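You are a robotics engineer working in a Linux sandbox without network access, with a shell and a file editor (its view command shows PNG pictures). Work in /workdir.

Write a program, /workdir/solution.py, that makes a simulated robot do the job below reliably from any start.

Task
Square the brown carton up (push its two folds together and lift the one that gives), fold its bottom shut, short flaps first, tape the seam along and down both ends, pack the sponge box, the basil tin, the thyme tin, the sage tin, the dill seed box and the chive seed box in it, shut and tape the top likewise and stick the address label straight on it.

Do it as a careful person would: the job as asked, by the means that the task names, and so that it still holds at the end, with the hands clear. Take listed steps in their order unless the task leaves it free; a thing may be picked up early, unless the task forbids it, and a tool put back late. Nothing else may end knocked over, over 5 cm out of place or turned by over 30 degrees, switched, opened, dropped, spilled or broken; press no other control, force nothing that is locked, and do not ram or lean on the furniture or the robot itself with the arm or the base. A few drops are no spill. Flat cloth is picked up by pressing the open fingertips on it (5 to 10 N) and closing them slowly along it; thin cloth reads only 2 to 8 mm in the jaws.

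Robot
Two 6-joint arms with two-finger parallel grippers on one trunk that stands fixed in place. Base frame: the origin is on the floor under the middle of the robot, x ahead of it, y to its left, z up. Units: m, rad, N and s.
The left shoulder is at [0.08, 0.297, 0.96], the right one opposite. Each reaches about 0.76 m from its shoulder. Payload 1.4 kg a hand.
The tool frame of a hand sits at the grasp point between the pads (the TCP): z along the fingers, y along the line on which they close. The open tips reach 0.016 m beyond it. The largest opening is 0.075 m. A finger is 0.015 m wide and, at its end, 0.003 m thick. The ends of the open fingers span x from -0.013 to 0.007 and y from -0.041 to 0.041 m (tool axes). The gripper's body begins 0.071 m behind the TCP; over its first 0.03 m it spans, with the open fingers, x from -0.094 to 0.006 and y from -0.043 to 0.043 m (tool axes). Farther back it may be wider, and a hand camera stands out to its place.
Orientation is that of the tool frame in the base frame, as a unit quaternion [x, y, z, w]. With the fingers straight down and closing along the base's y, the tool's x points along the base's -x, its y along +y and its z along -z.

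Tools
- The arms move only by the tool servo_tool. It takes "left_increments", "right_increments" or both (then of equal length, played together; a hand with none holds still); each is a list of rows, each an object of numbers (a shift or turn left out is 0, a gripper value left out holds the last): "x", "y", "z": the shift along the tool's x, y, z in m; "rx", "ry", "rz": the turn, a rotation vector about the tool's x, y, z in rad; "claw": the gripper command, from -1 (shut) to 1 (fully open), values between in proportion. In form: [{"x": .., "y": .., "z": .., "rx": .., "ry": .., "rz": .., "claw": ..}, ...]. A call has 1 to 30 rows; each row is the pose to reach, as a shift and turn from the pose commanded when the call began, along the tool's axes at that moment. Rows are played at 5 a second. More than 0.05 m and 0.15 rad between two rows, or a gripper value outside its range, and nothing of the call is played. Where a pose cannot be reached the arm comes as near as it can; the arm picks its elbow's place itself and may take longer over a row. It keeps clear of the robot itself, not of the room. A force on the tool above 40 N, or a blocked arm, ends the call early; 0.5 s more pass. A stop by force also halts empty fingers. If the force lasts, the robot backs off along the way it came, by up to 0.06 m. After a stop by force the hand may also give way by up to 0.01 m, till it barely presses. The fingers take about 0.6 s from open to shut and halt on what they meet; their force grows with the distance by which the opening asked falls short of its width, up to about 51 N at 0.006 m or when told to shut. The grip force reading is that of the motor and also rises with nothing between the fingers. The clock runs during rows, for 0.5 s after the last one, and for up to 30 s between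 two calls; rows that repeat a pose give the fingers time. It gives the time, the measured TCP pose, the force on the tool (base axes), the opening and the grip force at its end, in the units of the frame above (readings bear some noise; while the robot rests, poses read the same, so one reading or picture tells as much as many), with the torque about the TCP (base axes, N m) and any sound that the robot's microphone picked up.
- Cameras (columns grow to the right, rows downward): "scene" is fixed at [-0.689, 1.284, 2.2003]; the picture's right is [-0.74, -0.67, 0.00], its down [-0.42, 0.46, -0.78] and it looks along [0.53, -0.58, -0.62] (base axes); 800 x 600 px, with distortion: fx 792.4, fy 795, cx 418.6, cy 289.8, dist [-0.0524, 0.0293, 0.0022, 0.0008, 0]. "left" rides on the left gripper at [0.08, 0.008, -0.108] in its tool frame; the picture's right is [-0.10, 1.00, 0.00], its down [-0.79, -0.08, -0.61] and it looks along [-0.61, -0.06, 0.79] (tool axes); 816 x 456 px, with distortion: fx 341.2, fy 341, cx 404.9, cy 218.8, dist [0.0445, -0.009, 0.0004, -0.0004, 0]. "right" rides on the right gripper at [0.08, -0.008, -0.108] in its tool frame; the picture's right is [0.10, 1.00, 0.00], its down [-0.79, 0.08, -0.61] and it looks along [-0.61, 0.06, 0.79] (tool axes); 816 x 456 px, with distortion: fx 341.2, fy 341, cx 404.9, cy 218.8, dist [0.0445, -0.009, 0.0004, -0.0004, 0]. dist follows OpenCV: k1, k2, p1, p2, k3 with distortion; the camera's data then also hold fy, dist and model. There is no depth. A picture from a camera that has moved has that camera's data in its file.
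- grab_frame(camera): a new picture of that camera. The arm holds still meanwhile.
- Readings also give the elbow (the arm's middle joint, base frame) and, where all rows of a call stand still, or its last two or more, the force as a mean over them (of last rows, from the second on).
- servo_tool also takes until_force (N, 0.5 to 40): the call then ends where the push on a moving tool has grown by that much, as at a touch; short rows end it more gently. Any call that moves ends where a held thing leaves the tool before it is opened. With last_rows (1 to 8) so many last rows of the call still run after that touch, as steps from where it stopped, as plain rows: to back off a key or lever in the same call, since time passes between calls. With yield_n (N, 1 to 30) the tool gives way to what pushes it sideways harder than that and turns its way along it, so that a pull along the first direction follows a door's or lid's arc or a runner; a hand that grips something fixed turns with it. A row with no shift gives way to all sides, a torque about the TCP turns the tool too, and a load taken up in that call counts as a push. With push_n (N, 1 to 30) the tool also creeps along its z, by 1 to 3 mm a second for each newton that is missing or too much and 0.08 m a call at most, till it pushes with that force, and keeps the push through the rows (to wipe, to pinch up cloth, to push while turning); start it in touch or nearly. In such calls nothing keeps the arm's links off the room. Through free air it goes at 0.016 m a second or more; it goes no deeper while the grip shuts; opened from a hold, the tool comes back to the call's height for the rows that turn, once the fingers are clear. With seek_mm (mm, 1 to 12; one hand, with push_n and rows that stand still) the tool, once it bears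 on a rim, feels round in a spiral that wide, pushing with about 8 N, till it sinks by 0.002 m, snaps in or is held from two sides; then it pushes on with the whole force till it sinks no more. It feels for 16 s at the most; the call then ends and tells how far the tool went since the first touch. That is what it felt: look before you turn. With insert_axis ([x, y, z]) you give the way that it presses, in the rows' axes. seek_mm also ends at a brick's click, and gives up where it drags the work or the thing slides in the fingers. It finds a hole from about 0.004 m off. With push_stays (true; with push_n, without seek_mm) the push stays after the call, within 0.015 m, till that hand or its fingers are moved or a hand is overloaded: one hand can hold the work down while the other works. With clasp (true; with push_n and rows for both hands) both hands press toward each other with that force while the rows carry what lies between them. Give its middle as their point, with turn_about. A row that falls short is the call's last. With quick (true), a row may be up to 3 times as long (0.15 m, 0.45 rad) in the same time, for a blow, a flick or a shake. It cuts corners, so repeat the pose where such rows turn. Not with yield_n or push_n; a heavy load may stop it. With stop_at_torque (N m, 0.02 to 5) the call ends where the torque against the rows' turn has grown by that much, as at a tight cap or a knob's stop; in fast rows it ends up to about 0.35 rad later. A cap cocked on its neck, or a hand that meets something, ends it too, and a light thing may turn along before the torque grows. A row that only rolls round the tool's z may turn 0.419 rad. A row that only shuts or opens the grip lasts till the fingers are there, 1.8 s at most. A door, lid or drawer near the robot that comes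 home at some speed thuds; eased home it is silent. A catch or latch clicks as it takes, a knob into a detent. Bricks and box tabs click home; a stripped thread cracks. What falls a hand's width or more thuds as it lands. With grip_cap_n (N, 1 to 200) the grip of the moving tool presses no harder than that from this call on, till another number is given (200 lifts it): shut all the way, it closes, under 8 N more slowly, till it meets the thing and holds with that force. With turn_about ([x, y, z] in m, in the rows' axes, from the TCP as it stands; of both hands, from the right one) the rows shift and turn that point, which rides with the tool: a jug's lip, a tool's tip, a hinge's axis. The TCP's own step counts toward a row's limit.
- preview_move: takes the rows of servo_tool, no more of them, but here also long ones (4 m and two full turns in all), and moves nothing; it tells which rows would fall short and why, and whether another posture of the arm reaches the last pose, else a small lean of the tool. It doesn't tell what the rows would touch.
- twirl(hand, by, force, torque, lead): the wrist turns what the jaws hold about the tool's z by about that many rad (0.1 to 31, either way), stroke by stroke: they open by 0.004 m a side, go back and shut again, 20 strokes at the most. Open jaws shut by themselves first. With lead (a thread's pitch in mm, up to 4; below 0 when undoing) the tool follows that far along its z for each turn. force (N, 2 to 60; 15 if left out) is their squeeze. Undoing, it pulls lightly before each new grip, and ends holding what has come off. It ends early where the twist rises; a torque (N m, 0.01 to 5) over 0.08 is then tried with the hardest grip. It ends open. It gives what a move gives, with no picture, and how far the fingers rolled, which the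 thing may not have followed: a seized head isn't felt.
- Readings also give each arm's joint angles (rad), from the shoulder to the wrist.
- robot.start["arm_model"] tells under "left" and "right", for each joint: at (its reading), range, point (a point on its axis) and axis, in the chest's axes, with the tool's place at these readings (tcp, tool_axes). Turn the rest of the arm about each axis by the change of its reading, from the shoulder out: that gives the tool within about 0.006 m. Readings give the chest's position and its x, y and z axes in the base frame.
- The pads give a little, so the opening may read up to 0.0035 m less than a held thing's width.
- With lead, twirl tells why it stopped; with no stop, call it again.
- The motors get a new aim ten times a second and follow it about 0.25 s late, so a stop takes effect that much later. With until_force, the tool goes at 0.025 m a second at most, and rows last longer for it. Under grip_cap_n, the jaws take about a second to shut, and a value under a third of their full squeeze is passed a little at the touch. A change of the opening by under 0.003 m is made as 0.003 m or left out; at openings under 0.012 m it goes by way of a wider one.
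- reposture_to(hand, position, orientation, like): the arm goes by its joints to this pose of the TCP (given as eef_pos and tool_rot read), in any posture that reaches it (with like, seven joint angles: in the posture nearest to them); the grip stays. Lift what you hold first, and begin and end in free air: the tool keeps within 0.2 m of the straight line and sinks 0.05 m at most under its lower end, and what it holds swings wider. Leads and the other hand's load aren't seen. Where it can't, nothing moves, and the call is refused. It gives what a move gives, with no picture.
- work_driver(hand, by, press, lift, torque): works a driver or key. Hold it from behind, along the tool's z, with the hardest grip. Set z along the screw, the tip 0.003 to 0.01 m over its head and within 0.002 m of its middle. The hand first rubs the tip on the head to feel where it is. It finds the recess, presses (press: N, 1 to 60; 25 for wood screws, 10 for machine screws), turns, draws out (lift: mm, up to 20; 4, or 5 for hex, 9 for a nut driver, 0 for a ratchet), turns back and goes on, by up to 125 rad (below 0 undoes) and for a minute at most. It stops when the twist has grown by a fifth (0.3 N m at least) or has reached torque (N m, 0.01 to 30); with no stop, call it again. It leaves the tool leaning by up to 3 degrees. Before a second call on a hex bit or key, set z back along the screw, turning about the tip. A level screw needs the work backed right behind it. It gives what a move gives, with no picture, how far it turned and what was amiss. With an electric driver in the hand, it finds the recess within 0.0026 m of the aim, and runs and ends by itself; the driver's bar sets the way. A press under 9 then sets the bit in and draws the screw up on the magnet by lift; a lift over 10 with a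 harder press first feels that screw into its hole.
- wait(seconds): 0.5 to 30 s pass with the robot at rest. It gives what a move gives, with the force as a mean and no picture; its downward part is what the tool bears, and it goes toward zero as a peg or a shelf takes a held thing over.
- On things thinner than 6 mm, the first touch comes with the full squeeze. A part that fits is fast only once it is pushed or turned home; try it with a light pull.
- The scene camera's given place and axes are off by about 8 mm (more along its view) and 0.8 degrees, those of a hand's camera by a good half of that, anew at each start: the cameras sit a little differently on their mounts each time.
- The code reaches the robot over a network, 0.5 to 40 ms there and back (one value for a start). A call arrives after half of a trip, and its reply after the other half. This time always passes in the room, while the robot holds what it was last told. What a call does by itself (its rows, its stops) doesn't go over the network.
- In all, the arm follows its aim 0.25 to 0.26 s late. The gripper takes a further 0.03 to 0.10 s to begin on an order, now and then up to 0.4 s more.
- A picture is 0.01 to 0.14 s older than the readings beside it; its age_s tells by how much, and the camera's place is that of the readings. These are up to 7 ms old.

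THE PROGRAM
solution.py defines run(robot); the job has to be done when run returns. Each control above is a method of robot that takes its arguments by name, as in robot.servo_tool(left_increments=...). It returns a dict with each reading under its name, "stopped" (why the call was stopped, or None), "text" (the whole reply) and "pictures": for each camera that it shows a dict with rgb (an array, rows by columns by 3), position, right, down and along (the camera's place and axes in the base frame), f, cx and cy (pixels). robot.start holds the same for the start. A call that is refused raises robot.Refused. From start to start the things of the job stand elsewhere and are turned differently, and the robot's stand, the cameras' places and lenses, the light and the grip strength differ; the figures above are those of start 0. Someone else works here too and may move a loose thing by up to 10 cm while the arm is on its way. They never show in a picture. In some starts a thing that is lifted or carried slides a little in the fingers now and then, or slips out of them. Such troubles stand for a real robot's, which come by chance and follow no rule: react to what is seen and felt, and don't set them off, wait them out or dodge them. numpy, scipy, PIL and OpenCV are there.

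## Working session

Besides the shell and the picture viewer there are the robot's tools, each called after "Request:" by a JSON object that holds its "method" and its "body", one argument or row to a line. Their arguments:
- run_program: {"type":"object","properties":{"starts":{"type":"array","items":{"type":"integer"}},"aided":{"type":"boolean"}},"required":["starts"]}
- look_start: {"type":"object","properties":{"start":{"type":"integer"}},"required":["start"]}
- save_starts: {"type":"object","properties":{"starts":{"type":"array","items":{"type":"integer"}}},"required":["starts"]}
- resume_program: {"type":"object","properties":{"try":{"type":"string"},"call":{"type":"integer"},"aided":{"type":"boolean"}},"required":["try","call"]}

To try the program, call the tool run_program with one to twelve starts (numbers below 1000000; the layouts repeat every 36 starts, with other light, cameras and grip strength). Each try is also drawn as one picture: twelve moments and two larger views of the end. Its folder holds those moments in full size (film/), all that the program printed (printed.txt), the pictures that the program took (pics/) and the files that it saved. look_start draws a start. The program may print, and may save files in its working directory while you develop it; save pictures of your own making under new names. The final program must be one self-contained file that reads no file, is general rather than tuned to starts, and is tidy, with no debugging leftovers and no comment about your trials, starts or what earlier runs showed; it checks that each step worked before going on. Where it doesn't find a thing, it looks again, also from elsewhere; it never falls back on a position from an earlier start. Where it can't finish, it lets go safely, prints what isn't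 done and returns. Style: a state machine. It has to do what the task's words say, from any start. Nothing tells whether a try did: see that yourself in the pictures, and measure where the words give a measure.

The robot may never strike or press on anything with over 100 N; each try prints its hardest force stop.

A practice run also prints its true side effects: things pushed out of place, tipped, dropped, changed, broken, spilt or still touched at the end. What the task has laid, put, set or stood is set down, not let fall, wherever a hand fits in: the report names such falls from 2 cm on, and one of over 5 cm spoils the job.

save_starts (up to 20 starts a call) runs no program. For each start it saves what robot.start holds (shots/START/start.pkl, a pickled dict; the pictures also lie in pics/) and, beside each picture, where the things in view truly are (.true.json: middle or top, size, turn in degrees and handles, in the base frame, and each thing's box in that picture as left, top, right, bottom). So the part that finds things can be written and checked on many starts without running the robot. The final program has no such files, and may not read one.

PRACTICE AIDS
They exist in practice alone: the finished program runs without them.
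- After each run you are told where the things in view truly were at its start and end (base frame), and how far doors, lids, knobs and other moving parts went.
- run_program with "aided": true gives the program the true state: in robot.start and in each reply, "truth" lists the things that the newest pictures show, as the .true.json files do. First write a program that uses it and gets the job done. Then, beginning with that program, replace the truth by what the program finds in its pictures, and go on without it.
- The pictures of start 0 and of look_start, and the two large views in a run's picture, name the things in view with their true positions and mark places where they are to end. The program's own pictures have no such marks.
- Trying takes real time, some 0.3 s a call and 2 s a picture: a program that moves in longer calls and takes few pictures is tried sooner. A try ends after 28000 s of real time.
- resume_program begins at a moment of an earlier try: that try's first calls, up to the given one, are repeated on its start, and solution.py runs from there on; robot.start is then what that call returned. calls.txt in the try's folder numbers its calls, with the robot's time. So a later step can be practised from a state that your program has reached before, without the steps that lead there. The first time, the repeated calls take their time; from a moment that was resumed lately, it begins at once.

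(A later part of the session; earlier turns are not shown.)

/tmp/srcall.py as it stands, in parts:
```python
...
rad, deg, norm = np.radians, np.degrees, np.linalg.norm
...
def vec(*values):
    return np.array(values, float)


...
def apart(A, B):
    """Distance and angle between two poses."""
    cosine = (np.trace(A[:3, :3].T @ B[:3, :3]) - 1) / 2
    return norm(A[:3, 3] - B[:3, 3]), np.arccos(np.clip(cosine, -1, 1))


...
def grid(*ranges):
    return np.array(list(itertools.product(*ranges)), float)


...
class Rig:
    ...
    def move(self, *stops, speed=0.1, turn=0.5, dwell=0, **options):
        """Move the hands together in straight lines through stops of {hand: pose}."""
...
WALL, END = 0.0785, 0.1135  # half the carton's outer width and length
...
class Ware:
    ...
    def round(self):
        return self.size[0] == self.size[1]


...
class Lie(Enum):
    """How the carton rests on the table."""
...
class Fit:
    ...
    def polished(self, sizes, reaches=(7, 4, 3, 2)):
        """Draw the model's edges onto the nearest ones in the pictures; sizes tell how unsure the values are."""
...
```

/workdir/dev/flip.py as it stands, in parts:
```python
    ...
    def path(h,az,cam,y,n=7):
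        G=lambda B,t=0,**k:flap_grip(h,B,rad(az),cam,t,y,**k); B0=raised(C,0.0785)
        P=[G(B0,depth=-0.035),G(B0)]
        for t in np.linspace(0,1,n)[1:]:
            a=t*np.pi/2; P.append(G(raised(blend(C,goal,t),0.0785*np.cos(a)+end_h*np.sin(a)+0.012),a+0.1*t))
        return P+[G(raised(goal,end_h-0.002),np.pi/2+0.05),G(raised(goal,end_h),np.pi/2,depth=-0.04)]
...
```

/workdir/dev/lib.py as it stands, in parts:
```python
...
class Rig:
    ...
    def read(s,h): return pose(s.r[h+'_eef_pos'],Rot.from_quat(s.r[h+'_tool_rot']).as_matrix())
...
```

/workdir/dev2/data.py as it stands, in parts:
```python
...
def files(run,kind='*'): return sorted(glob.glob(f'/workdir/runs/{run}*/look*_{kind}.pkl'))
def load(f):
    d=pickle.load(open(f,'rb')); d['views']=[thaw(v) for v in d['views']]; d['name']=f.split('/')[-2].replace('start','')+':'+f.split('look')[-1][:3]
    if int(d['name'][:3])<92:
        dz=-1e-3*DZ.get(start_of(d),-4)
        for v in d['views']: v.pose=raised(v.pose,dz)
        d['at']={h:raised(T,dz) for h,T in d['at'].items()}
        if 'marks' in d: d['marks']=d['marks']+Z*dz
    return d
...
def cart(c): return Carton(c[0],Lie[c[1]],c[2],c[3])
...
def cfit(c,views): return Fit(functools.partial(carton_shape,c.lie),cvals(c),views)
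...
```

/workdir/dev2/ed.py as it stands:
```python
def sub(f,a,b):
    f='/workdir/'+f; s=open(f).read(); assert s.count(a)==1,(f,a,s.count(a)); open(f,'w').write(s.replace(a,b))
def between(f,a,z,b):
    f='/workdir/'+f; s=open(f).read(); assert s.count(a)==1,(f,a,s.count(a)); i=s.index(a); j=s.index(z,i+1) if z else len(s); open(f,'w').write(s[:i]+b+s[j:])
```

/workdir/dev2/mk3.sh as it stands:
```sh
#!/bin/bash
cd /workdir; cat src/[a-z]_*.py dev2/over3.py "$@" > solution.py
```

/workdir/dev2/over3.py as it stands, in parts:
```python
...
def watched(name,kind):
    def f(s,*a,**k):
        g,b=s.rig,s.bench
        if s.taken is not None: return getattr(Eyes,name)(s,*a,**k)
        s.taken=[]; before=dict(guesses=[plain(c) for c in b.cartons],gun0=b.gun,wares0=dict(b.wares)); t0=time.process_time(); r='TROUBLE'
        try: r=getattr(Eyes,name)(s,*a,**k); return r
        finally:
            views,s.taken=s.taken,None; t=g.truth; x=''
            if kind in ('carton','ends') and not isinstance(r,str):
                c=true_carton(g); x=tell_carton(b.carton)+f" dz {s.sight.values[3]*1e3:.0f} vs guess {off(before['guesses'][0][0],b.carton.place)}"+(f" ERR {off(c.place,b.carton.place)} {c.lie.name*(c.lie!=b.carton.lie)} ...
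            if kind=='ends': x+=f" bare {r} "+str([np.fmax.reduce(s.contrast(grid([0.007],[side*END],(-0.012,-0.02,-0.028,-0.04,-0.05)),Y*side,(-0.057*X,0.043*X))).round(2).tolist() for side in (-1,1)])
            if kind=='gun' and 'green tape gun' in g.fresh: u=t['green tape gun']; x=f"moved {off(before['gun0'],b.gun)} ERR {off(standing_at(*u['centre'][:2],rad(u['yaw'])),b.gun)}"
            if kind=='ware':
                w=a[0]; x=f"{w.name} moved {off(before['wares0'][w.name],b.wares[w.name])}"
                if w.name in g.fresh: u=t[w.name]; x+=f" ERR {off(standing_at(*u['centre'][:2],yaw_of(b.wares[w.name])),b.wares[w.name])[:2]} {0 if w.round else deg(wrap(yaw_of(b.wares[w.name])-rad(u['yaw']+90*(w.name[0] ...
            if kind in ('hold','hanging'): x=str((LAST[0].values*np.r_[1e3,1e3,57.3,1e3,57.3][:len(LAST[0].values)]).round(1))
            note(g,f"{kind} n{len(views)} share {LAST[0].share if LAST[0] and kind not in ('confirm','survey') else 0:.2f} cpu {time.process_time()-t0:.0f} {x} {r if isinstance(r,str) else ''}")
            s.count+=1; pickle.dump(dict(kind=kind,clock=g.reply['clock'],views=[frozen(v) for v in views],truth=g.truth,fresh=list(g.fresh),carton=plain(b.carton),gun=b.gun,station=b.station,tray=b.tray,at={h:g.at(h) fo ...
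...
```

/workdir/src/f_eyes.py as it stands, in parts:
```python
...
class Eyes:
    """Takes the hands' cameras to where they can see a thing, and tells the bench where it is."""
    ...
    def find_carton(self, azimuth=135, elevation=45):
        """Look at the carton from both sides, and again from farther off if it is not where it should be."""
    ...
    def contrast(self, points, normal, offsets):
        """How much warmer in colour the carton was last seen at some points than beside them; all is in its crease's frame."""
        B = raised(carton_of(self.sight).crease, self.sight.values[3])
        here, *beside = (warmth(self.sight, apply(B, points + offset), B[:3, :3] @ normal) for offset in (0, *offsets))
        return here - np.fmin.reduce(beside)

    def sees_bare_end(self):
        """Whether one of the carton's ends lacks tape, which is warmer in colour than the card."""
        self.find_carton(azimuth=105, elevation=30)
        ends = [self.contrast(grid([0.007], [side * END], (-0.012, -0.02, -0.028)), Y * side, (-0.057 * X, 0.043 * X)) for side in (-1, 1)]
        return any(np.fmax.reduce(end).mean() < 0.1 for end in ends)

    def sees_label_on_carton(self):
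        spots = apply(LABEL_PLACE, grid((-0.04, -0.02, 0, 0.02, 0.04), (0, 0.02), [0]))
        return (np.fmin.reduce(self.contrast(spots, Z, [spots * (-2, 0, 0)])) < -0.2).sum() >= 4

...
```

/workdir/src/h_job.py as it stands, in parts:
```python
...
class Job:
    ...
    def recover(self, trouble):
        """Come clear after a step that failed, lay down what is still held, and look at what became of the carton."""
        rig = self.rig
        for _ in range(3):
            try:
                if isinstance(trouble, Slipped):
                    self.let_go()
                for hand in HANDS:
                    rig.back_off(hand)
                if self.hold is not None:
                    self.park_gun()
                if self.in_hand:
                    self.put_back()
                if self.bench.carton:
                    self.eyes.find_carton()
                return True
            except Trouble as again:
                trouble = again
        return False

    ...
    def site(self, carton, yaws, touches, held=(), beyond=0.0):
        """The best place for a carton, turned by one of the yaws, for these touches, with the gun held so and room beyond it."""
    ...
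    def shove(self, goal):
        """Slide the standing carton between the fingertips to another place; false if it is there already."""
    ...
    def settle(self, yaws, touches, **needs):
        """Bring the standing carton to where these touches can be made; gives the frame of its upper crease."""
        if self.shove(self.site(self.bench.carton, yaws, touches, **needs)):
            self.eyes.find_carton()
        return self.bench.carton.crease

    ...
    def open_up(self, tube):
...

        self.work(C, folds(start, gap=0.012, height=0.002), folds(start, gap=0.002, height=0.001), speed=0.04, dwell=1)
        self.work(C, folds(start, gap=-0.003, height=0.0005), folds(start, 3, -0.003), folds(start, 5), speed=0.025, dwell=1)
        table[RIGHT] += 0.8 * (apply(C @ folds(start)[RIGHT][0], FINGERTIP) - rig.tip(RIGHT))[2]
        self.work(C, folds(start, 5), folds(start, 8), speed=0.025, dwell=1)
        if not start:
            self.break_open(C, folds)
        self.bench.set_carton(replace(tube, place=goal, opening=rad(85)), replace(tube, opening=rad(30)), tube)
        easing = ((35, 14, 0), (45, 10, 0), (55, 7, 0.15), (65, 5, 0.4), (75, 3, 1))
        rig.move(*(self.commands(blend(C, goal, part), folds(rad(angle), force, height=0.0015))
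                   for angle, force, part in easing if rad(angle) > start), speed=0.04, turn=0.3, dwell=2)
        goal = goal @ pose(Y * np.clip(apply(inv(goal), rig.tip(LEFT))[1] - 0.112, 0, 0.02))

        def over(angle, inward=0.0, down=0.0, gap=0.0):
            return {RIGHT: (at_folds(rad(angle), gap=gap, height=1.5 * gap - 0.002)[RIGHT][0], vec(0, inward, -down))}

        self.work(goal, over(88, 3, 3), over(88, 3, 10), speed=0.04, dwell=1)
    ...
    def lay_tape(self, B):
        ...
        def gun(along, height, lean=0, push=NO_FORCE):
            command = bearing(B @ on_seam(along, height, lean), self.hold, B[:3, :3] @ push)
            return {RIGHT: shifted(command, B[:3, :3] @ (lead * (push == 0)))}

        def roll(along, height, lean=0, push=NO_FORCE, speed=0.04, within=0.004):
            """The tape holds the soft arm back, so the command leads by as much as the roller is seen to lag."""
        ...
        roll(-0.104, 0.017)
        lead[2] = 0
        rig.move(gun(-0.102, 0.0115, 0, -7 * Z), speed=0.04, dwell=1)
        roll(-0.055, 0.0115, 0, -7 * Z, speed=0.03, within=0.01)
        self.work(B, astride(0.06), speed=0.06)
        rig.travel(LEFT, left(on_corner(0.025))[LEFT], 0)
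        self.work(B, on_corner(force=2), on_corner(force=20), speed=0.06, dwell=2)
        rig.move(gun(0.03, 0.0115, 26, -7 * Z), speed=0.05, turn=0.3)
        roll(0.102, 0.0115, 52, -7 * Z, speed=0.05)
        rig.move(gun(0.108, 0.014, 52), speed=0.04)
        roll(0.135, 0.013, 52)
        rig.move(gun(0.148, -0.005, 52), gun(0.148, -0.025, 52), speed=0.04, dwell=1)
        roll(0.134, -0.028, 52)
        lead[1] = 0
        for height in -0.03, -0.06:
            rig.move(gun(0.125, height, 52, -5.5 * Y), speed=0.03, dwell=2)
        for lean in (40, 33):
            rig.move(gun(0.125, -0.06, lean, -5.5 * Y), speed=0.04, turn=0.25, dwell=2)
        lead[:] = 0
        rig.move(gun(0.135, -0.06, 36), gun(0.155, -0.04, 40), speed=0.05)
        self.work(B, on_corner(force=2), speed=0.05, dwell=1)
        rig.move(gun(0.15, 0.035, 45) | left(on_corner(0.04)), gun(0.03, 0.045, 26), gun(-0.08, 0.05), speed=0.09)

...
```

```bash
cd /workdir; cat > /tmp/e3.py <<'EOF'
import sys; sys.path.insert(0,'dev2')
from ed import *
between('src/f_eyes.py','    def sees_bare_end(self):','    def sees_label_on_carton','''    def taped(self, side, depth):
        """How much warmer in colour one of the carton's ends is just inside the tape's edges than just outside, so far down."""
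        edges = [self.contrast(grid([0.015 * half], [side * END], vec(-0.003, 0, 0.003) - depth), Y * side, [0.019 * half * X]) for half in (-1, 1)]
        return np.fmax.reduce(np.concatenate(edges).mean(1))

    def sees_bare_end(self):
        self.find_carton(azimuth=105, elevation=30)
        return any(self.taped(side, depth) < 0.07 for side in (-1, 1) for depth in (0.012, 0.032))

''')
sub('src/h_job.py',"roll(0.102, 0.0115, 52, -7 * Z, speed=0.05)\n        rig.move(gun(0.108, 0.014, 52)","roll(0.105, 0.0115, 52, -7 * Z, speed=0.05)\n        rig.move(gun(0.11, 0.014, 52)")
sub('src/h_job.py',"gun(0.148, -0.025, 52), speed=0.04, dwell=1)\n        roll(0.134, -0.028, 52)","gun(0.148, -0.018, 52), speed=0.04, dwell=1)\n        roll(0.134, -0.02, 52, within=0.003)")
sub('src/h_job.py',"for height in -0.03, -0.06:","for height in -0.021, -0.06:")
sub('src/h_job.py',"easing = ((35, 14, 0), (45, 10, 0), (55, 7, 0.15), (65, 5, 0.4), (75, 3, 1))","easing = ((35, 15, 0), (45, 12, 0), (55, 9, 0.15), (65, 6.5, 0.4), (75, 4.5, 1))")
sub('src/h_job.py','''        if self.shove(self.site(self.bench.carton, yaws, touches, **needs)):
            self.eyes.find_carton()
''','''        for _ in range(3):
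            goal = self.site(self.bench.carton, yaws, touches, **needs)
            if not self.shove(goal) or all(vec(*apart(self.eyes.find_carton().place, goal)) < (0.02, rad(8))):
                break
''')
sub('dev2/over3.py',"str([np.fmax.reduce(s.contrast(grid([0.007],[side*END],(-0.012,-0.02,-0.028,-0.04,-0.05)),Y*side,(-0.057*X,0.043*X))).round(2).tolist() for side in (-1,1)])","str([round(float(s.taped(side,d)),2) for side in (-1,1) for d in (0.012,0.032,0.05)])")
EOF
python3 /tmp/e3.py; cat dev2/ed.py; grep -n "def taped" -B3 -A14 src/f_eyes.py; cat > /tmp/w5.py <<'EOF'
from data import *
fs=files('099','ends')+[f for f in files('099','carton')][::3]
for f in fs:
    d=load(f); c=cart(d['carton'])
    if c.lie not in (Lie.BOTTOM_UP,Lie.UPRIGHT): continue
    e=Eyes(None,None); e.sight=cfit(c,d['views'][-2:]).polished([0.002,0.002,0.01,0.002,0.01]+[1e-6]*4)
    print(d['name'][4:],d['kind'],c.lie.name[0],int(c.shut),[round(float(e.taped(s,z)),2) for s in (-1,1) for z in (0.012,0.032)])
EOF
dev2/py /tmp/w5.py 2>&1 | tr '\n' ';'
```

```text
def sub(f,a,b):
    f='/workdir/'+f; s=open(f).read(); assert s.count(a)==1,(f,a,s.count(a)); open(f,'w').write(s.replace(a,b))
def between(f,a,z,b):
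    f='/workdir/'+f; s=open(f).read(); assert s.count(a)==1,(f,a,s.count(a)); i=s.index(a); j=s.index(z,i+1) if z else len(s); open(f,'w').write(s[:i]+b+s[j:])
135-        here, *beside = (warmth(self.sight, apply(B, points + offset), B[:3, :3] @ normal) for offset in (0, *offsets))
136-        return here - np.fmin.reduce(beside)
137-
138:    def taped(self, side, depth):
139-        """How much warmer in colour one of the carton's ends is just inside the tape's edges than just outside, so far down."""
140-        edges = [self.contrast(grid([0.015 * half], [side * END], vec(-0.003, 0, 0.003) - depth), Y * side, [0.019 * half * X]) for half in (-1, 1)]
141-        return np.fmax.reduce(np.concatenate(edges).mean(1))
142-
143-    def sees_bare_end(self):
144-        self.find_carton(azimuth=105, elevation=30)
145-        return any(self.taped(side, depth) < 0.07 for side in (-1, 1) for depth in (0.012, 0.032))
146-
147-    def sees_label_on_carton(self):
148-        spots = apply(LABEL_PLACE, grid((-0.04, -0.02, 0, 0.02, 0.04), (0, 0.02), [0]))
149-        return (np.fmin.reduce(self.contrast(spots, Z, [spots * (-2, 0, 0)])) < -0.2).sum() >= 4
150-
151-    def search(self, hand, place):
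152-        """Pictures in which to look for a thing, and how far from its place: from where the hand is, then from farther and farther."""
1:026 ends B 1 [0.4, 0.38, 0.76, 0.81];1:078 ends U 1 [0.44, 0.48, 0.88, 0.84];4:029 ends B 1 [0.49, 0.49, 0.0, 0.84];4:074 ends U 1 [0.25, 0.13, -0.0, 0.91];8:027 ends B 1 [0.29, 0.34, 0.78, 0.69];1:008 carton B 0 [nan, nan, 0.01, nan];1:017 carton B 0 [nan, nan, nan, nan];1:036 carton U 0 [-0.02, -0.01, 0.01, 0.04];1:047 carton U 0 [0.01, 0.04, 0.0, 0.01];1:058 carton U 0 [nan, nan, nan, nan];1:064 carton U 0 [nan, nan, nan, nan];1:075 carton U 1 [nan, nan, nan, nan];4:008 carton B 0 [nan, nan, -0.03, -0.0];4:015 carton B 0 [nan, nan, nan, nan];4:028 carton B 1 [0.37, 0.46, 0.0, 0.58];4:035 carton U 0 [0.0, 0.04, -0.02, nan];4:045 carton U 0 [-0.01, -0.03, -0.02, 0.03];4:054 carton U 0 [0.01, 0.04, -0.0, 0.01];4:060 carton U 0 [0.02, nan, 0.05, 0.05];4:071 carton U 1 [nan, nan, nan, nan];6:008 carton B 0 [0.01, nan, nan, nan];8:008 carton B 0 [nan, nan, nan, nan];8:018 carton B 0 [nan, nan, 0.0, nan];8:037 carton U 0 [0.0, 0.03, -0.0, 0.02];8:046 carton U 0 [0.03, 0.04, -0.0, 0.02];8:054 carton U 0 [nan, nan, nan, nan];8:060 carton U 0 [nan, nan, nan, nan];Traceback (most recent call last):;  File "/tmp/w5.py", line 6, in <module>;    e=Eyes(None,None); e.sight=cfit(c,d['views'][-2:]).polished([0.002,0.002,0.01,0.002,0.01]+[1e-6]*4);                               ~~~~~~~~~~~~~~~~~~~~~~~~~~~~~~~~^^^^^^^^^^^^^^^^^^^^^^^^^^^^^^^^^^^^^^^^;  File "/tmp/srcall.py", line 1087, in polished;    slopes, misses, weights = map(np.concatenate, (slopes, misses, weights));    ^^^^^^^^^^^^^^^^^^^^^^^;ValueError: need at least one array to concatenate;
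```

```bash
cd /workdir; sed -i 's/self.taped(side, depth) < 0.07/self.taped(side, depth) < 0.075/' src/f_eyes.py; dev2/mk3.sh; python3 -c "import ast;ast.parse(open('solution.py').read())"; (for i in $(seq 1 200); do free -m | awk '/Mem/{print $3}'; sleep 15; done > /tmp/mem.txt 2>&1 &)
```

```text
(no output)
```

Request:
{"method": "run_program", "body": {
  "starts": [6,8,0,2,3,5],
  "aided": true
}}

```text
start 6: the program ran to its end; ended at 1936 s after 723 calls; force stops 0; side effects: none; picture: runs/100_start6/film.png
truly, at the start (base frame, m): brown carton middle [0.433, 0.125, 0.742], turned -88.0 degrees; sponge box middle [0.555, 0.354, 0.77], turned -162.0 degrees; brown carton inside top [0.389, 0.123, 0.818], turned -88.0 degrees; basil tin middle [0.415, 0.49, 0.765], turned -172.0 degrees; thyme tin middle [0.439, 0.406, 0.765], turned -164.0 degrees; sage tin middle [0.463, 0.321, 0.765], turned -156.0 degrees; dill seed box middle [0.508, 0.519, 0.761], turned -167.0 degrees; chive seed box middle [0.53, 0.44, 0.761], turned -164.0 degrees; address label middle [0.459, -0.379, 0.824], turned -87.0 degrees; brown carton back bottom flap middle [0.351, -0.029, 0.751], turned to 0.0 degrees (shut 90.0, open 0.0); brown carton front bottom flap middle [0.345, 0.121, 0.742], turned to 0.0 degrees (shut 90.0, open 0.0); brown carton back wall middle [0.44, -0.025, 0.751], turned to 178.0 degrees (shut 90.0, open 0.0); brown carton left bottom flap middle [0.347, 0.156, 0.748], turned to 0.0 degrees (shut 90.0, open 0.0); goods board middle [0.487, 0.42, 0.744], turned -164.0 degrees; brown carton left wall middle [0.432, 0.16, 0.748], turned to 2.0 degrees (shut 90.0, open 0.0); brown carton back top flap middle [0.529, -0.021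, 0.751], turned to 0.0 degrees (shut 90.0, open 0.0)
truly, at the end (base frame, m): brown carton middle [0.506, 0.139, 0.792], turned -79.0 degrees; address label middle [0.397, 0.115, 0.846], turned 10.0 degrees; label feeder middle [0.487, -0.378, 0.786], turned -87.0 degrees; green tape gun middle [0.449, -0.245, 0.778], turned 3.0 degrees; tape board middle [0.462, -0.311, 0.744], turned -87.0 degrees; goods board middle [0.484, 0.422, 0.744], turned -165.0 degrees; brown carton left wall middle [0.41, 0.231, 0.792], turned to 87.4 degrees (shut 90.0, open 0.0); brown carton left top flap middle [0.419, 0.194, 0.838], turned to 91.6 degrees (shut 90.0, open 0.0); brown carton back top flap middle [0.395, 0.11, 0.843], turned to 90.1 degrees (shut 90.0, open 0.0); brown carton front top flap middle [0.469, 0.132, 0.843], turned to 90.2 degrees (shut 90.0, open 0.0); brown carton right wall middle [0.453, 0.011, 0.792], turned to 87.4 degrees (shut 90.0, open 0.0); brown carton back wall middle [0.357, 0.103, 0.792], turned to 92.6 degrees (shut 90.0, open 0.0); brown carton right top flap middle [0.445, 0.049, 0.838], turned to 91.7 degrees (shut 90.0, open 0.0)
truly, parts that move: brown carton back bottom flap turns from 90 (shut) to 0 (open) degrees: 0 at the start, -9.8 to 90.6 on the way, 90 at the end; brown carton front bottom flap turns from 90 (shut) to 0 (open) degrees: 0 at the start, -8.5 to 90.4 on the way, 90 at the end; brown carton back wall turns from 90 (shut) to 0 (open) degrees: 178 at the start, 45 to 178 on the way, 92.6 at the end; brown carton left bottom flap turns from 90 (shut) to 0 (open) degrees: 0 at the start, 0 to 155.1 on the way, 89.7 at the end; brown carton left wall turns from 90 (shut) to 0 (open) degrees: 2 at the start,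 2 to 94 on the way, 87.4 at the end; brown carton back top flap turns from 90 (shut) to 0 (open) degrees: 0 at the start, -10.2 to 90.4 on the way, 90.1 at the end; brown carton left top flap turns from 90 (shut) to 0 (open) degrees: 0 at the start, 0 to 152.8 on the way, 91.6 at the end; brown carton front top flap turns from 90 (shut) to 0 (open) degrees: 0 at the start, -10.8 to 90.4 on the way, 90.2 at the end
SURVEY 0; SQUARE 156; STAND 397; FOLD_SHORT 445; FOLD_LONG 609; TAPE 677; CHECK_TAPE 868; TURN 916; PACK 991; Trying to pack the goods: what was held slipped from the fingers.
  at 1204 pack:2226 pick:2254 follow:409
FOLD_SHORT 1374; FOLD_LONG 1522; TAPE 1589; CHECK_TAPE 1777; RETURN_GUN 1817; LABEL 1843; DONE 1926; END DONE 1936 cpu 411

start 8: the program ran to its end; ended at 2508 s after 887 calls; force stops 1, the hardest at 40 N; side effects: none; picture: runs/100_start8/film.png
truly, at the start (base frame, m): brown carton middle [0.419, 0.025, 0.742], turned -106.0 degrees; sponge box middle [0.544, 0.351, 0.77], turned -97.0 degrees; brown carton inside top [0.376, 0.037, 0.818], turned -106.0 degrees; basil tin middle [0.36, 0.283, 0.765], turned -107.0 degrees; thyme tin middle [0.447, 0.269, 0.765], turned -99.0 degrees; sage tin middle [0.534, 0.255, 0.765], turned -91.0 degrees; dill seed box middle [0.374, 0.379, 0.761], turned -102.0 degrees; chive seed box middle [0.455, 0.366, 0.761], turned -100.0 degrees; address label middle [0.493, -0.498, 0.824], turned -94.0 degrees; brown carton back bottom flap middle [0.292, -0.094, 0.751], turned to 0.0 degrees (shut 90.0, open 0.0); brown carton front bottom flap middle [0.333, 0.05, 0.742], turned to 0.0 degrees (shut 90.0, open 0.0); brown carton left bottom flap middle [0.347, 0.082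, 0.748], turned to 0.0 degrees (shut 90.0, open 0.0); goods board middle [0.455, 0.318, 0.744], turned -99.0 degrees; brown carton back wall middle [0.377, -0.119, 0.751], turned to 178.0 degrees (shut 90.0, open 0.0); brown carton left wall middle [0.429, 0.059, 0.748], turned to 2.0 degrees (shut 90.0, open 0.0); brown carton back top flap middle [0.462, -0.144, 0.751], turned to 0.0 degrees (shut 90.0, open 0.0)
truly, at the end (base frame, m): brown carton middle [0.507, -0.043, 0.792], turned -80.0 degrees; address label middle [0.399, -0.071, 0.845], turned 10.0 degrees; brown carton right top flap middle [0.444, -0.133, 0.839], turned to 89.9 degrees (shut 90.0, open 0.0); brown carton right wall middle [0.452, -0.171, 0.792], turned to 87.4 degrees (shut 90.0, open 0.0); green tape gun middle [0.505, -0.364, 0.778], turned -4.0 degrees; brown carton back top flap middle [0.395, -0.071, 0.843], turned to 90.0 degrees (shut 90.0, open 0.0); tape board middle [0.503, -0.43, 0.744], turned -94.0 degrees; brown carton back wall middle [0.357, -0.078, 0.793], turned to 92.6 degrees (shut 90.0, open 0.0); goods board middle [0.461, 0.356, 0.744], turned -103.0 degrees; label feeder middle [0.519, -0.5, 0.786], turned -94.0 degrees; brown carton front top flap middle [0.47, -0.05, 0.843], turned to 90.2 degrees (shut 90.0, open 0.0); brown carton left top flap middle [0.421, 0.012, 0.837], turned to 92.6 degrees (shut 90.0, open 0.0); brown carton left bottom flap middle [0.42, 0.012, 0.746], turned to 89.7 degrees (shut 90.0, open 0.0); brown carton left wall middle [0.412, 0.049, 0.792], turned to 87.4 degrees (shut 90.0, open 0.0)
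truly, parts that move: brown carton back bottom flap turns from 90 (shut) to 0 (open) degrees: 0 at the start, -9 to 90.4 on the way, 89.9 at the end; brown carton front bottom flap turns from 90 (shut) to 0 (open) degrees: 0 at the start, -7.8 to 90.4 on the way, 89.9 at the end; brown carton left bottom flap turns from 90 (shut) to 0 (open) degrees: 0 at the start, 0 to 153.3 on the way, 89.7 at the end; brown carton back wall turns from 90 (shut) to 0 (open) degrees: 178 at the start, 45 to 178 on the way, 92.6 at the end; brown carton left wall turns from 90 (shut) to 0 (open) degrees: 2 at the start, 2 to 135.1 on the way, 87.4 at the end; brown carton back top flap turns from 90 (shut) to 0 (open) degrees: 0 at the start, -8.8 to 90.4 on the way, 90 at the end; brown carton left top flap turns from 90 (shut) to 0 (open) degrees: 0 at the start, 0 to 154.8 on the way, 92.6 at the end; brown carton front top flap turns from 90 (shut) to 0 (open) degrees: 0 at the start, -11.2 to 90.3 on the way, 90.2 at the end
SURVEY 0; SQUARE 159; Trying to square the carton up: the folds did not give.
  at 257 square:1903 open_up:1940 break_open:1970
Trying to square the carton up: a hand met something.
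  at 406 square:1903 open_up:1929 feel_table:1921 work:1781
STAND 496; FOLD_SHORT 545; FOLD_LONG 665; TAPE 1252; CHECK_TAPE 1448; TURN 1496; PACK 1578; FOLD_SHORT 1932; FOLD_LONG 2076; TAPE 2160; CHECK_TAPE 2344; RETURN_GUN 2390; LABEL 2418; DONE 2497; END DONE 2508 cpu 490

start 0: the program ran to its end; ended at 1759 s after 650 calls; force stops 0; side effects: none; picture: runs/100_start0/film.png
truly, at the start (base frame, m): brown carton middle [0.469, 0.024, 0.742], turned -103.0 degrees; sponge box middle [0.555, 0.342, 0.77], turned -76.0 degrees; brown carton inside top [0.426, 0.034, 0.818], turned -103.0 degrees; basil tin middle [0.407, 0.215, 0.765], turned -87.0 degrees; thyme tin middle [0.494, 0.231, 0.765], turned -79.0 degrees; sage tin middle [0.58, 0.248, 0.765], turned -71.0 degrees; dill seed box middle [0.387, 0.309, 0.761], turned -82.0 degrees; chive seed box middle [0.467, 0.325, 0.761], turned -79.0 degrees; address label middle [0.545, -0.509, 0.824], turned -87.0 degrees; brown carton back bottom flap middle [0.349, -0.102, 0.751], turned to 0.0 degrees (shut 90.0, open 0.0); brown carton front bottom flap middle [0.382, 0.044, 0.742], turned to 0.0 degrees (shut 90.0, open 0.0); brown carton left bottom flap middle [0.394, 0.077, 0.748], turned to 0.0 degrees (shut 90.0, open 0.0); brown carton back wall middle [0.435, -0.122, 0.751], turned to 178.0 degrees (shut 90.0, open 0.0); goods board middle [0.484, 0.281, 0.744], turned -79.0 degrees; brown carton left wall middle [0.477, 0.058, 0.748], turned to 2.0 degrees (shut 90.0, open 0.0); brown carton back top flap middle [0.522, -0.142, 0.751], turned to 0.0 degrees (shut 90.0, open 0.0)
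truly, at the end (base frame, m): brown carton middle [0.505, -0.044, 0.792], turned -80.0 degrees; address label middle [0.396, -0.069, 0.845], turned 9.0 degrees; brown carton right top flap middle [0.441, -0.133, 0.839], turned to 90.3 degrees (shut 90.0, open 0.0); brown carton right wall middle [0.449, -0.171, 0.792], turned to 87.4 degrees (shut 90.0, open 0.0); brown carton back top flap middle [0.393, -0.07, 0.843], turned to 90.0 degrees (shut 90.0, open 0.0); green tape gun middle [0.539, -0.375, 0.778], turned 3.0 degrees; brown carton back wall middle [0.355, -0.077, 0.792], turned to 92.6 degrees (shut 90.0, open 0.0); tape board middle [0.546, -0.441, 0.744], turned -87.0 degrees; brown carton front top flap middle [0.468, -0.051, 0.843], turned to 90.3 degrees (shut 90.0, open 0.0); goods board middle [0.484, 0.281, 0.744], turned -79.0 degrees; label feeder middle [0.571, -0.508, 0.786], turned -87.0 degrees; brown carton left top flap middle [0.419, 0.012, 0.837], turned to 93.0 degrees (shut 90.0, open 0.0); brown carton left bottom flap middle [0.419, 0.012, 0.745], turned to 89.7 degrees (shut 90.0, open 0.0); brown carton left wall middle [0.411, 0.05, 0.792], turned to 87.4 degrees (shut 90.0, open 0.0)
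truly, parts that move: brown carton back bottom flap turns from 90 (shut) to 0 (open) degrees: 0 at the start, -2.5 to 90.4 on the way, 90 at the end; brown carton front bottom flap turns from 90 (shut) to 0 (open) degrees: 0 at the start, -1.5 to 90.4 on the way, 90 at the end; brown carton left bottom flap turns from 90 (shut) to 0 (open) degrees: 0 at the start, 0 to 152.5 on the way, 89.7 at the end; brown carton back wall turns from 90 (shut) to 0 (open) degrees: 178 at the start, 45 to 178 on the way, 92.6 at the end; brown carton left wall turns from 90 (shut) to 0 (open) degrees: 2 at the start, 2 to 94.4 on the way, 87.4 at the end; brown carton back top flap turns from 90 (shut) to 0 (open) degrees: 0 at the start, -8 to 90.4 on the way, 90 at the end; brown carton left top flap turns from 90 (shut) to 0 (open) degrees: 0 at the start, 0 to 155.5 on the way, 93 at the end; brown carton front top flap turns from 90 (shut) to 0 (open) degrees: 0 at the start, -9.1 to 90.4 on the way, 90.3 at the end
SURVEY 0; SQUARE 155; STAND 283; FOLD_SHORT 330; FOLD_LONG 377; TAPE 450; CHECK_TAPE 649; TURN 700; PACK 777; FOLD_SHORT 1124; FOLD_LONG 1286; TAPE 1425; CHECK_TAPE 1595; RETURN_GUN 1642; LABEL 1668; DONE 1748; END DONE 1759 cpu 371

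start 2: the program ran to its end; ended at 1716 s after 642 calls; force stops 0; side effects: none; picture: runs/100_start2/film.png
truly, at the start (base frame, m): brown carton middle [0.407, 0.046, 0.742], turned -95.0 degrees; sponge box middle [0.321, 0.291, 0.77], turned 99.0 degrees; brown carton inside top [0.362, 0.05, 0.818], turned -95.0 degrees; basil tin middle [0.478, 0.408, 0.765], turned 89.0 degrees; thyme tin middle [0.391, 0.397, 0.765], turned 97.0 degrees; sage tin middle [0.303, 0.387, 0.765], turned 105.0 degrees; dill seed box middle [0.492, 0.312, 0.761], turned 94.0 degrees; chive seed box middle [0.41, 0.302, 0.761], turned 97.0 degrees; address label middle [0.376, -0.447, 0.824], turned -91.0 degrees; brown carton front bottom flap middle [0.318, 0.054, 0.742], turned to 0.0 degrees (shut 90.0, open 0.0); brown carton left bottom flap middle [0.325, 0.089, 0.748], turned to 0.0 degrees (shut 90.0, open 0.0); brown carton back bottom flap middle [0.305, -0.095, 0.751], turned to 0.0 degrees (shut 90.0, open 0.0); goods board middle [0.397, 0.348, 0.744], turned 97.0 degrees; brown carton left wall middle [0.41, 0.081, 0.748], turned to 2.0 degrees (shut 90.0, open 0.0); brown carton back wall middle [0.394, -0.103, 0.751], turned to 178.0 degrees (shut 90.0, open 0.0); brown carton left top flap middle [0.494, 0.074, 0.748], turned to 0.0 degrees (shut 90.0, open 0.0)
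truly, at the end (base frame, m): brown carton middle [0.498, -0.013, 0.792], turned -79.0 degrees; address label middle [0.39, -0.042, 0.845], turned 9.0 degrees; green tape gun middle [0.375, -0.312, 0.778], turned -1.0 degrees; label feeder middle [0.404, -0.447, 0.786], turned -91.0 degrees; tape board middle [0.383, -0.379, 0.744], turned -91.0 degrees; goods board middle [0.397, 0.348, 0.744], turned 97.0 degrees; brown carton right top flap middle [0.436, -0.103, 0.839], turned to 90.1 degrees (shut 90.0, open 0.0); brown carton right wall middle [0.445, -0.14, 0.792], turned to 87.4 degrees (shut 90.0, open 0.0); brown carton back top flap middle [0.386, -0.041, 0.843], turned to 90.2 degrees (shut 90.0, open 0.0); brown carton back wall middle [0.349, -0.048, 0.792], turned to 92.6 degrees (shut 90.0, open 0.0); brown carton front top flap middle [0.461, -0.02, 0.843], turned to 90.3 degrees (shut 90.0, open 0.0); brown carton left top flap middle [0.411, 0.043, 0.836], turned to 94.7 degrees (shut 90.0, open 0.0); brown carton front bottom flap middle [0.461, -0.02, 0.742], turned to 90.0 degrees (shut 90.0, open 0.0); brown carton left wall middle [0.402, 0.08, 0.792], turned to 87.4 degrees (shut 90.0, open 0.0); brown carton left bottom flap middle [0.411, 0.042, 0.745], turned to 89.7 degrees (shut 90.0, open 0.0)
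truly, parts that move: brown carton front bottom flap turns from 90 (shut) to 0 (open) degrees: 0 at the start, -8 to 90.4 on the way, 90 at the end; brown carton left bottom flap turns from 90 (shut) to 0 (open) degrees: 0 at the start, 0 to 155.9 on the way, 89.7 at the end; brown carton back bottom flap turns from 90 (shut) to 0 (open) degrees: 0 at the start, -8.9 to 90.3 on the way, 90 at the end; brown carton left wall turns from 90 (shut) to 0 (open) degrees: 2 at the start, 2 to 91.9 on the way, 87.4 at the end; brown carton back wall turns from 90 (shut) to 0 (open) degrees: 178 at the start, 45 to 178 on the way, 92.6 at the end; brown carton left top flap turns from 90 (shut) to 0 (open) degrees: 0 at the start, 0 to 157.9 on the way, 94.7 at the end; brown carton back top flap turns from 90 (shut) to 0 (open) degrees: 0 at the start, -8 to 90.4 on the way, 90.2 at the end; brown carton front top flap turns from 90 (shut) to 0 (open) degrees: 0 at the start, -10.8 to 90.4 on the way, 90.3 at the end
SURVEY 0; SQUARE 158; STAND 288; FOLD_SHORT 336; FOLD_LONG 456; TAPE 529; CHECK_TAPE 718; TURN 763; PACK 844; FOLD_SHORT 1182; FOLD_LONG 1301; TAPE 1372; CHECK_TAPE 1549; RETURN_GUN 1596; LABEL 1625; DONE 1706; END DONE 1716 cpu 354

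start 3: the program ran to its end; ended at 2881 s after 953 calls; force stops 0; side effects: none; picture: runs/100_start3/film.png
truly, at the start (base frame, m): brown carton middle [0.525, 0.048, 0.742], turned -98.0 degrees; sponge box middle [0.591, 0.283, 0.77], turned 180.0 degrees; brown carton inside top [0.481, 0.054, 0.818], turned -98.0 degrees; basil tin middle [0.502, 0.458, 0.765], turned 169.0 degrees; thyme tin middle [0.498, 0.37, 0.765], turned 177.0 degrees; sage tin middle [0.494, 0.282, 0.765], turned -175.0 degrees; dill seed box middle [0.599, 0.455, 0.761], turned 175.0 degrees; chive seed box middle [0.596, 0.373, 0.761], turned 177.0 degrees; address label middle [0.5, -0.455, 0.824], turned -86.0 degrees; brown carton back bottom flap middle [0.418, -0.089, 0.751], turned to 0.0 degrees (shut 90.0, open 0.0); brown carton right bottom flap middle [0.417, -0.124, 0.744], turned to -0.0 degrees (shut 90.0, open 0.0); brown carton front bottom flap middle [0.437, 0.06, 0.742], turned to 0.0 degrees (shut 90.0, open 0.0); brown carton left bottom flap middle [0.446, 0.094, 0.748], turned to 0.0 degrees (shut 90.0, open 0.0); brown carton back wall middle [0.506, -0.1, 0.751], turned to 178.0 degrees (shut 90.0, open 0.0); brown carton left wall middle [0.53, 0.083, 0.748], turned to 2.0 degrees (shut 90.0, open 0.0); brown carton back top flap middle [0.594, -0.112, 0.751], turned to 0.0 degrees (shut 90.0, open 0.0)
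truly, at the end (base frame, m): brown carton middle [0.524, -0.028, 0.792], turned -81.0 degrees; thyme tin middle [0.5, -0.065, 0.763], turned 96.0 degrees; sage tin middle [0.421, -0.107, 0.772], turned -177.0 degrees; chive seed box middle [0.492, -0.036, 0.812], turned -173.0 degrees; address label middle [0.5, -0.455, 0.824], turned -86.0 degrees; green tape gun middle [0.486, -0.322, 0.778], turned 5.0 degrees; brown carton right top flap middle [0.46, -0.114, 0.837], turned to 93.8 degrees (shut 90.0, open 0.0); brown carton right wall middle [0.466, -0.152, 0.792], turned to 89.5 degrees (shut 90.0, open 0.0); tape board middle [0.5, -0.387, 0.744], turned -86.0 degrees; brown carton back top flap middle [0.379, -0.053, 0.881], turned to 10.7 degrees (shut 90.0, open 0.0); label feeder middle [0.526, -0.453, 0.786], turned -86.0 degrees; brown carton back wall middle [0.372, -0.055, 0.792], turned to 90.5 degrees (shut 90.0, open 0.0); brown carton right bottom flap middle [0.46, -0.114, 0.745], turned to 89.7 degrees (shut 90.0, open 0.0); goods board middle [0.548, 0.368, 0.744], turned 177.0 degrees; brown carton front top flap middle [0.519, -0.029, 0.881], turned to 7.8 degrees (shut 90.0, open 0.0); brown carton left top flap middle [0.436, 0.032, 0.847], turned to 78.4 degrees (shut 90.0, open 0.0)
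truly, parts that move: brown carton back bottom flap turns from 90 (shut) to 0 (open) degrees: 0 at the start, -9 to 90.4 on the way, 90 at the end; brown carton right bottom flap turns from 90 (shut) to 0 (open) degrees: -0 at the start, -0 to 153.4 on the way, 89.7 at the end; brown carton front bottom flap turns from 90 (shut) to 0 (open) degrees: 0 at the start, -8.1 to 90.4 on the way, 90 at the end; brown carton left bottom flap turns from 90 (shut) to 0 (open) degrees: 0 at the start, 0 to 154.8 on the way, 89.7 at the end; brown carton back wall turns from 90 (shut) to 0 (open) degrees: 178 at the start, 45 to 178 on the way, 90.5 at the end; brown carton left wall turns from 90 (shut) to 0 (open) degrees: 2 at the start, 2 to 93.7 on the way, 89.5 at the end; brown carton back top flap turns from 90 (shut) to 0 (open) degrees: 0 at the start, -10.9 to 18.2 on the way, 10.7 at the end; brown carton left top flap turns from 90 (shut) to 0 (open) degrees: 0 at the start, 0 to 130.8 on the way, 78.4 at the end
SURVEY 0; SQUARE 157; STAND 373; FOLD_SHORT 427; FOLD_LONG 548; TAPE 762; CHECK_TAPE 973; TURN 1025; PACK 1135; FOLD_SHORT 1529; FOLD_LONG 2197; Trying to fold the long flaps: the carton has been moved.
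  at 2244 fold_long:2034 fold_flap:2048 reach:1787 confirm_carton:1403
Trying to fold the long flaps: the carton has been moved.
  at 2314 fold_long:2034 fold_flap:2048 reach:1787 confirm_carton:1403
Trying to fold the long flaps: the carton has been moved.
  at 2502 fold_long:2034 fold_flap:2048 reach:1787 confirm_carton:1403
Trying to fold the long flaps: the carton has been moved.
  at 2551 fold_long:2034 fold_flap:2048 reach:1787 confirm_carton:1403
Trying to fold the long flaps: the carton has been moved.
  at 2749 fold_long:2034 fold_flap:2048 reach:1787 confirm_carton:1403
Trying to fold the long flaps: the carton has been moved.
  at 2821 fold_long:2034 fold_flap:2048 reach:1787 confirm_carton:1403
END FOLD_LONG 2881 cpu 553

start 5: the program ran to its end; ended at 1936 s after 702 calls; force stops 0; side effects: none; picture: runs/100_start5/film.png
truly, at the start (base frame, m): sponge box middle [0.41, 0.459, 0.77], turned 69.0 degrees; brown carton inside top [0.475, 0.158, 0.818], turned -109.0 degrees; basil tin middle [0.605, 0.482, 0.765], turned 59.0 degrees; thyme tin middle [0.524, 0.516, 0.765], turned 67.0 degrees; sage tin middle [0.443, 0.551, 0.765], turned 75.0 degrees; dill seed box middle [0.569, 0.392, 0.761], turned 64.0 degrees; chive seed box middle [0.493, 0.424, 0.761], turned 67.0 degrees; address label middle [0.562, -0.358, 0.824], turned -85.0 degrees; brown carton back bottom flap middle [0.385, 0.031, 0.751], turned to 0.0 degrees (shut 90.0, open 0.0); brown carton right bottom flap middle [0.377, -0.004, 0.744], turned to -0.0 degrees (shut 90.0, open 0.0); brown carton back wall middle [0.469, 0.002, 0.751], turned to 178.0 degrees (shut 90.0, open 0.0); brown carton front bottom flap middle [0.433, 0.172, 0.742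], turned to 0.0 degrees (shut 90.0, open 0.0); brown carton left bottom flap middle [0.448, 0.204, 0.748], turned to 0.0 degrees (shut 90.0, open 0.0); brown carton back top flap middle [0.553, -0.027, 0.751], turned to 0.0 degrees (shut 90.0, open 0.0); brown carton left wall middle [0.529, 0.177, 0.748], turned to 2.0 degrees (shut 90.0, open 0.0); brown carton front top flap middle [0.601, 0.115, 0.742], turned to 0.0 degrees (shut 90.0, open 0.0)
truly, at the end (base frame, m): brown carton middle [0.502, 0.127, 0.792], turned -79.0 degrees; address label middle [0.394, 0.095, 0.845], turned 11.0 degrees; goods board middle [0.504, 0.47, 0.744], turned 67.0 degrees; label feeder middle [0.588, -0.356, 0.786], turned -85.0 degrees; brown carton left wall middle [0.405, 0.219, 0.792], turned to 87.4 degrees (shut 90.0, open 0.0); tape board middle [0.561, -0.29, 0.744], turned -85.0 degrees; green tape gun middle [0.553, -0.223, 0.778], turned 5.0 degrees; brown carton left top flap middle [0.414, 0.182, 0.838], turned to 91.9 degrees (shut 90.0, open 0.0); brown carton left bottom flap middle [0.414, 0.182, 0.745], turned to 89.7 degrees (shut 90.0, open 0.0); brown carton right wall middle [0.449, -0.001, 0.792], turned to 87.4 degrees (shut 90.0, open 0.0); brown carton back top flap middle [0.39, 0.098, 0.843], turned to 90.0 degrees (shut 90.0, open 0.0); brown carton right top flap middle [0.44, 0.036, 0.838], turned to 91.3 degrees (shut 90.0, open 0.0); brown carton front top flap middle [0.464, 0.12, 0.843], turned to 90.2 degrees (shut 90.0, open 0.0); brown carton back wall middle [0.352, 0.091, 0.792], turned to 92.6 degrees (shut 90.0, open 0.0); brown carton right bottom flap middle [0.44, 0.036, 0.745], turned to 89.7 degrees (shut 90.0, open 0.0)
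truly, parts that move: brown carton back bottom flap turns from 90 (shut) to 0 (open) degrees: 0 at the start, -8.8 to 90.4 on the way, 90 at the end; brown carton right bottom flap turns from 90 (shut) to 0 (open) degrees: -0 at the start, -0 to 156.1 on the way, 89.7 at the end; brown carton back wall turns from 90 (shut) to 0 (open) degrees: 178 at the start, 45 to 178 on the way, 92.6 at the end; brown carton front bottom flap turns from 90 (shut) to 0 (open) degrees: 0 at the start, -7.4 to 90.4 on the way, 90 at the end; brown carton left bottom flap turns from 90 (shut) to 0 (open) degrees: 0 at the start, 0 to 153.9 on the way, 89.7 at the end; brown carton back top flap turns from 90 (shut) to 0 (open) degrees: 0 at the start, -9.6 to 90.4 on the way, 90 at the end; brown carton left wall turns from 90 (shut) to 0 (open) degrees: 2 at the start, 2 to 93.5 on the way, 87.4 at the end; brown carton front top flap turns from 90 (shut) to 0 (open) degrees: 0 at the start, -10.2 to 90.4 on the way, 90.2 at the end
SURVEY 0; SQUARE 159; STAND 451; FOLD_SHORT 501; FOLD_LONG 584; TAPE 693; CHECK_TAPE 897; TURN 948; PACK 1024; FOLD_SHORT 1364; FOLD_LONG 1525; TAPE 1590; CHECK_TAPE 1770; RETURN_GUN 1817; LABEL 1843; DONE 1925; END DONE 1936 cpu 438
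```

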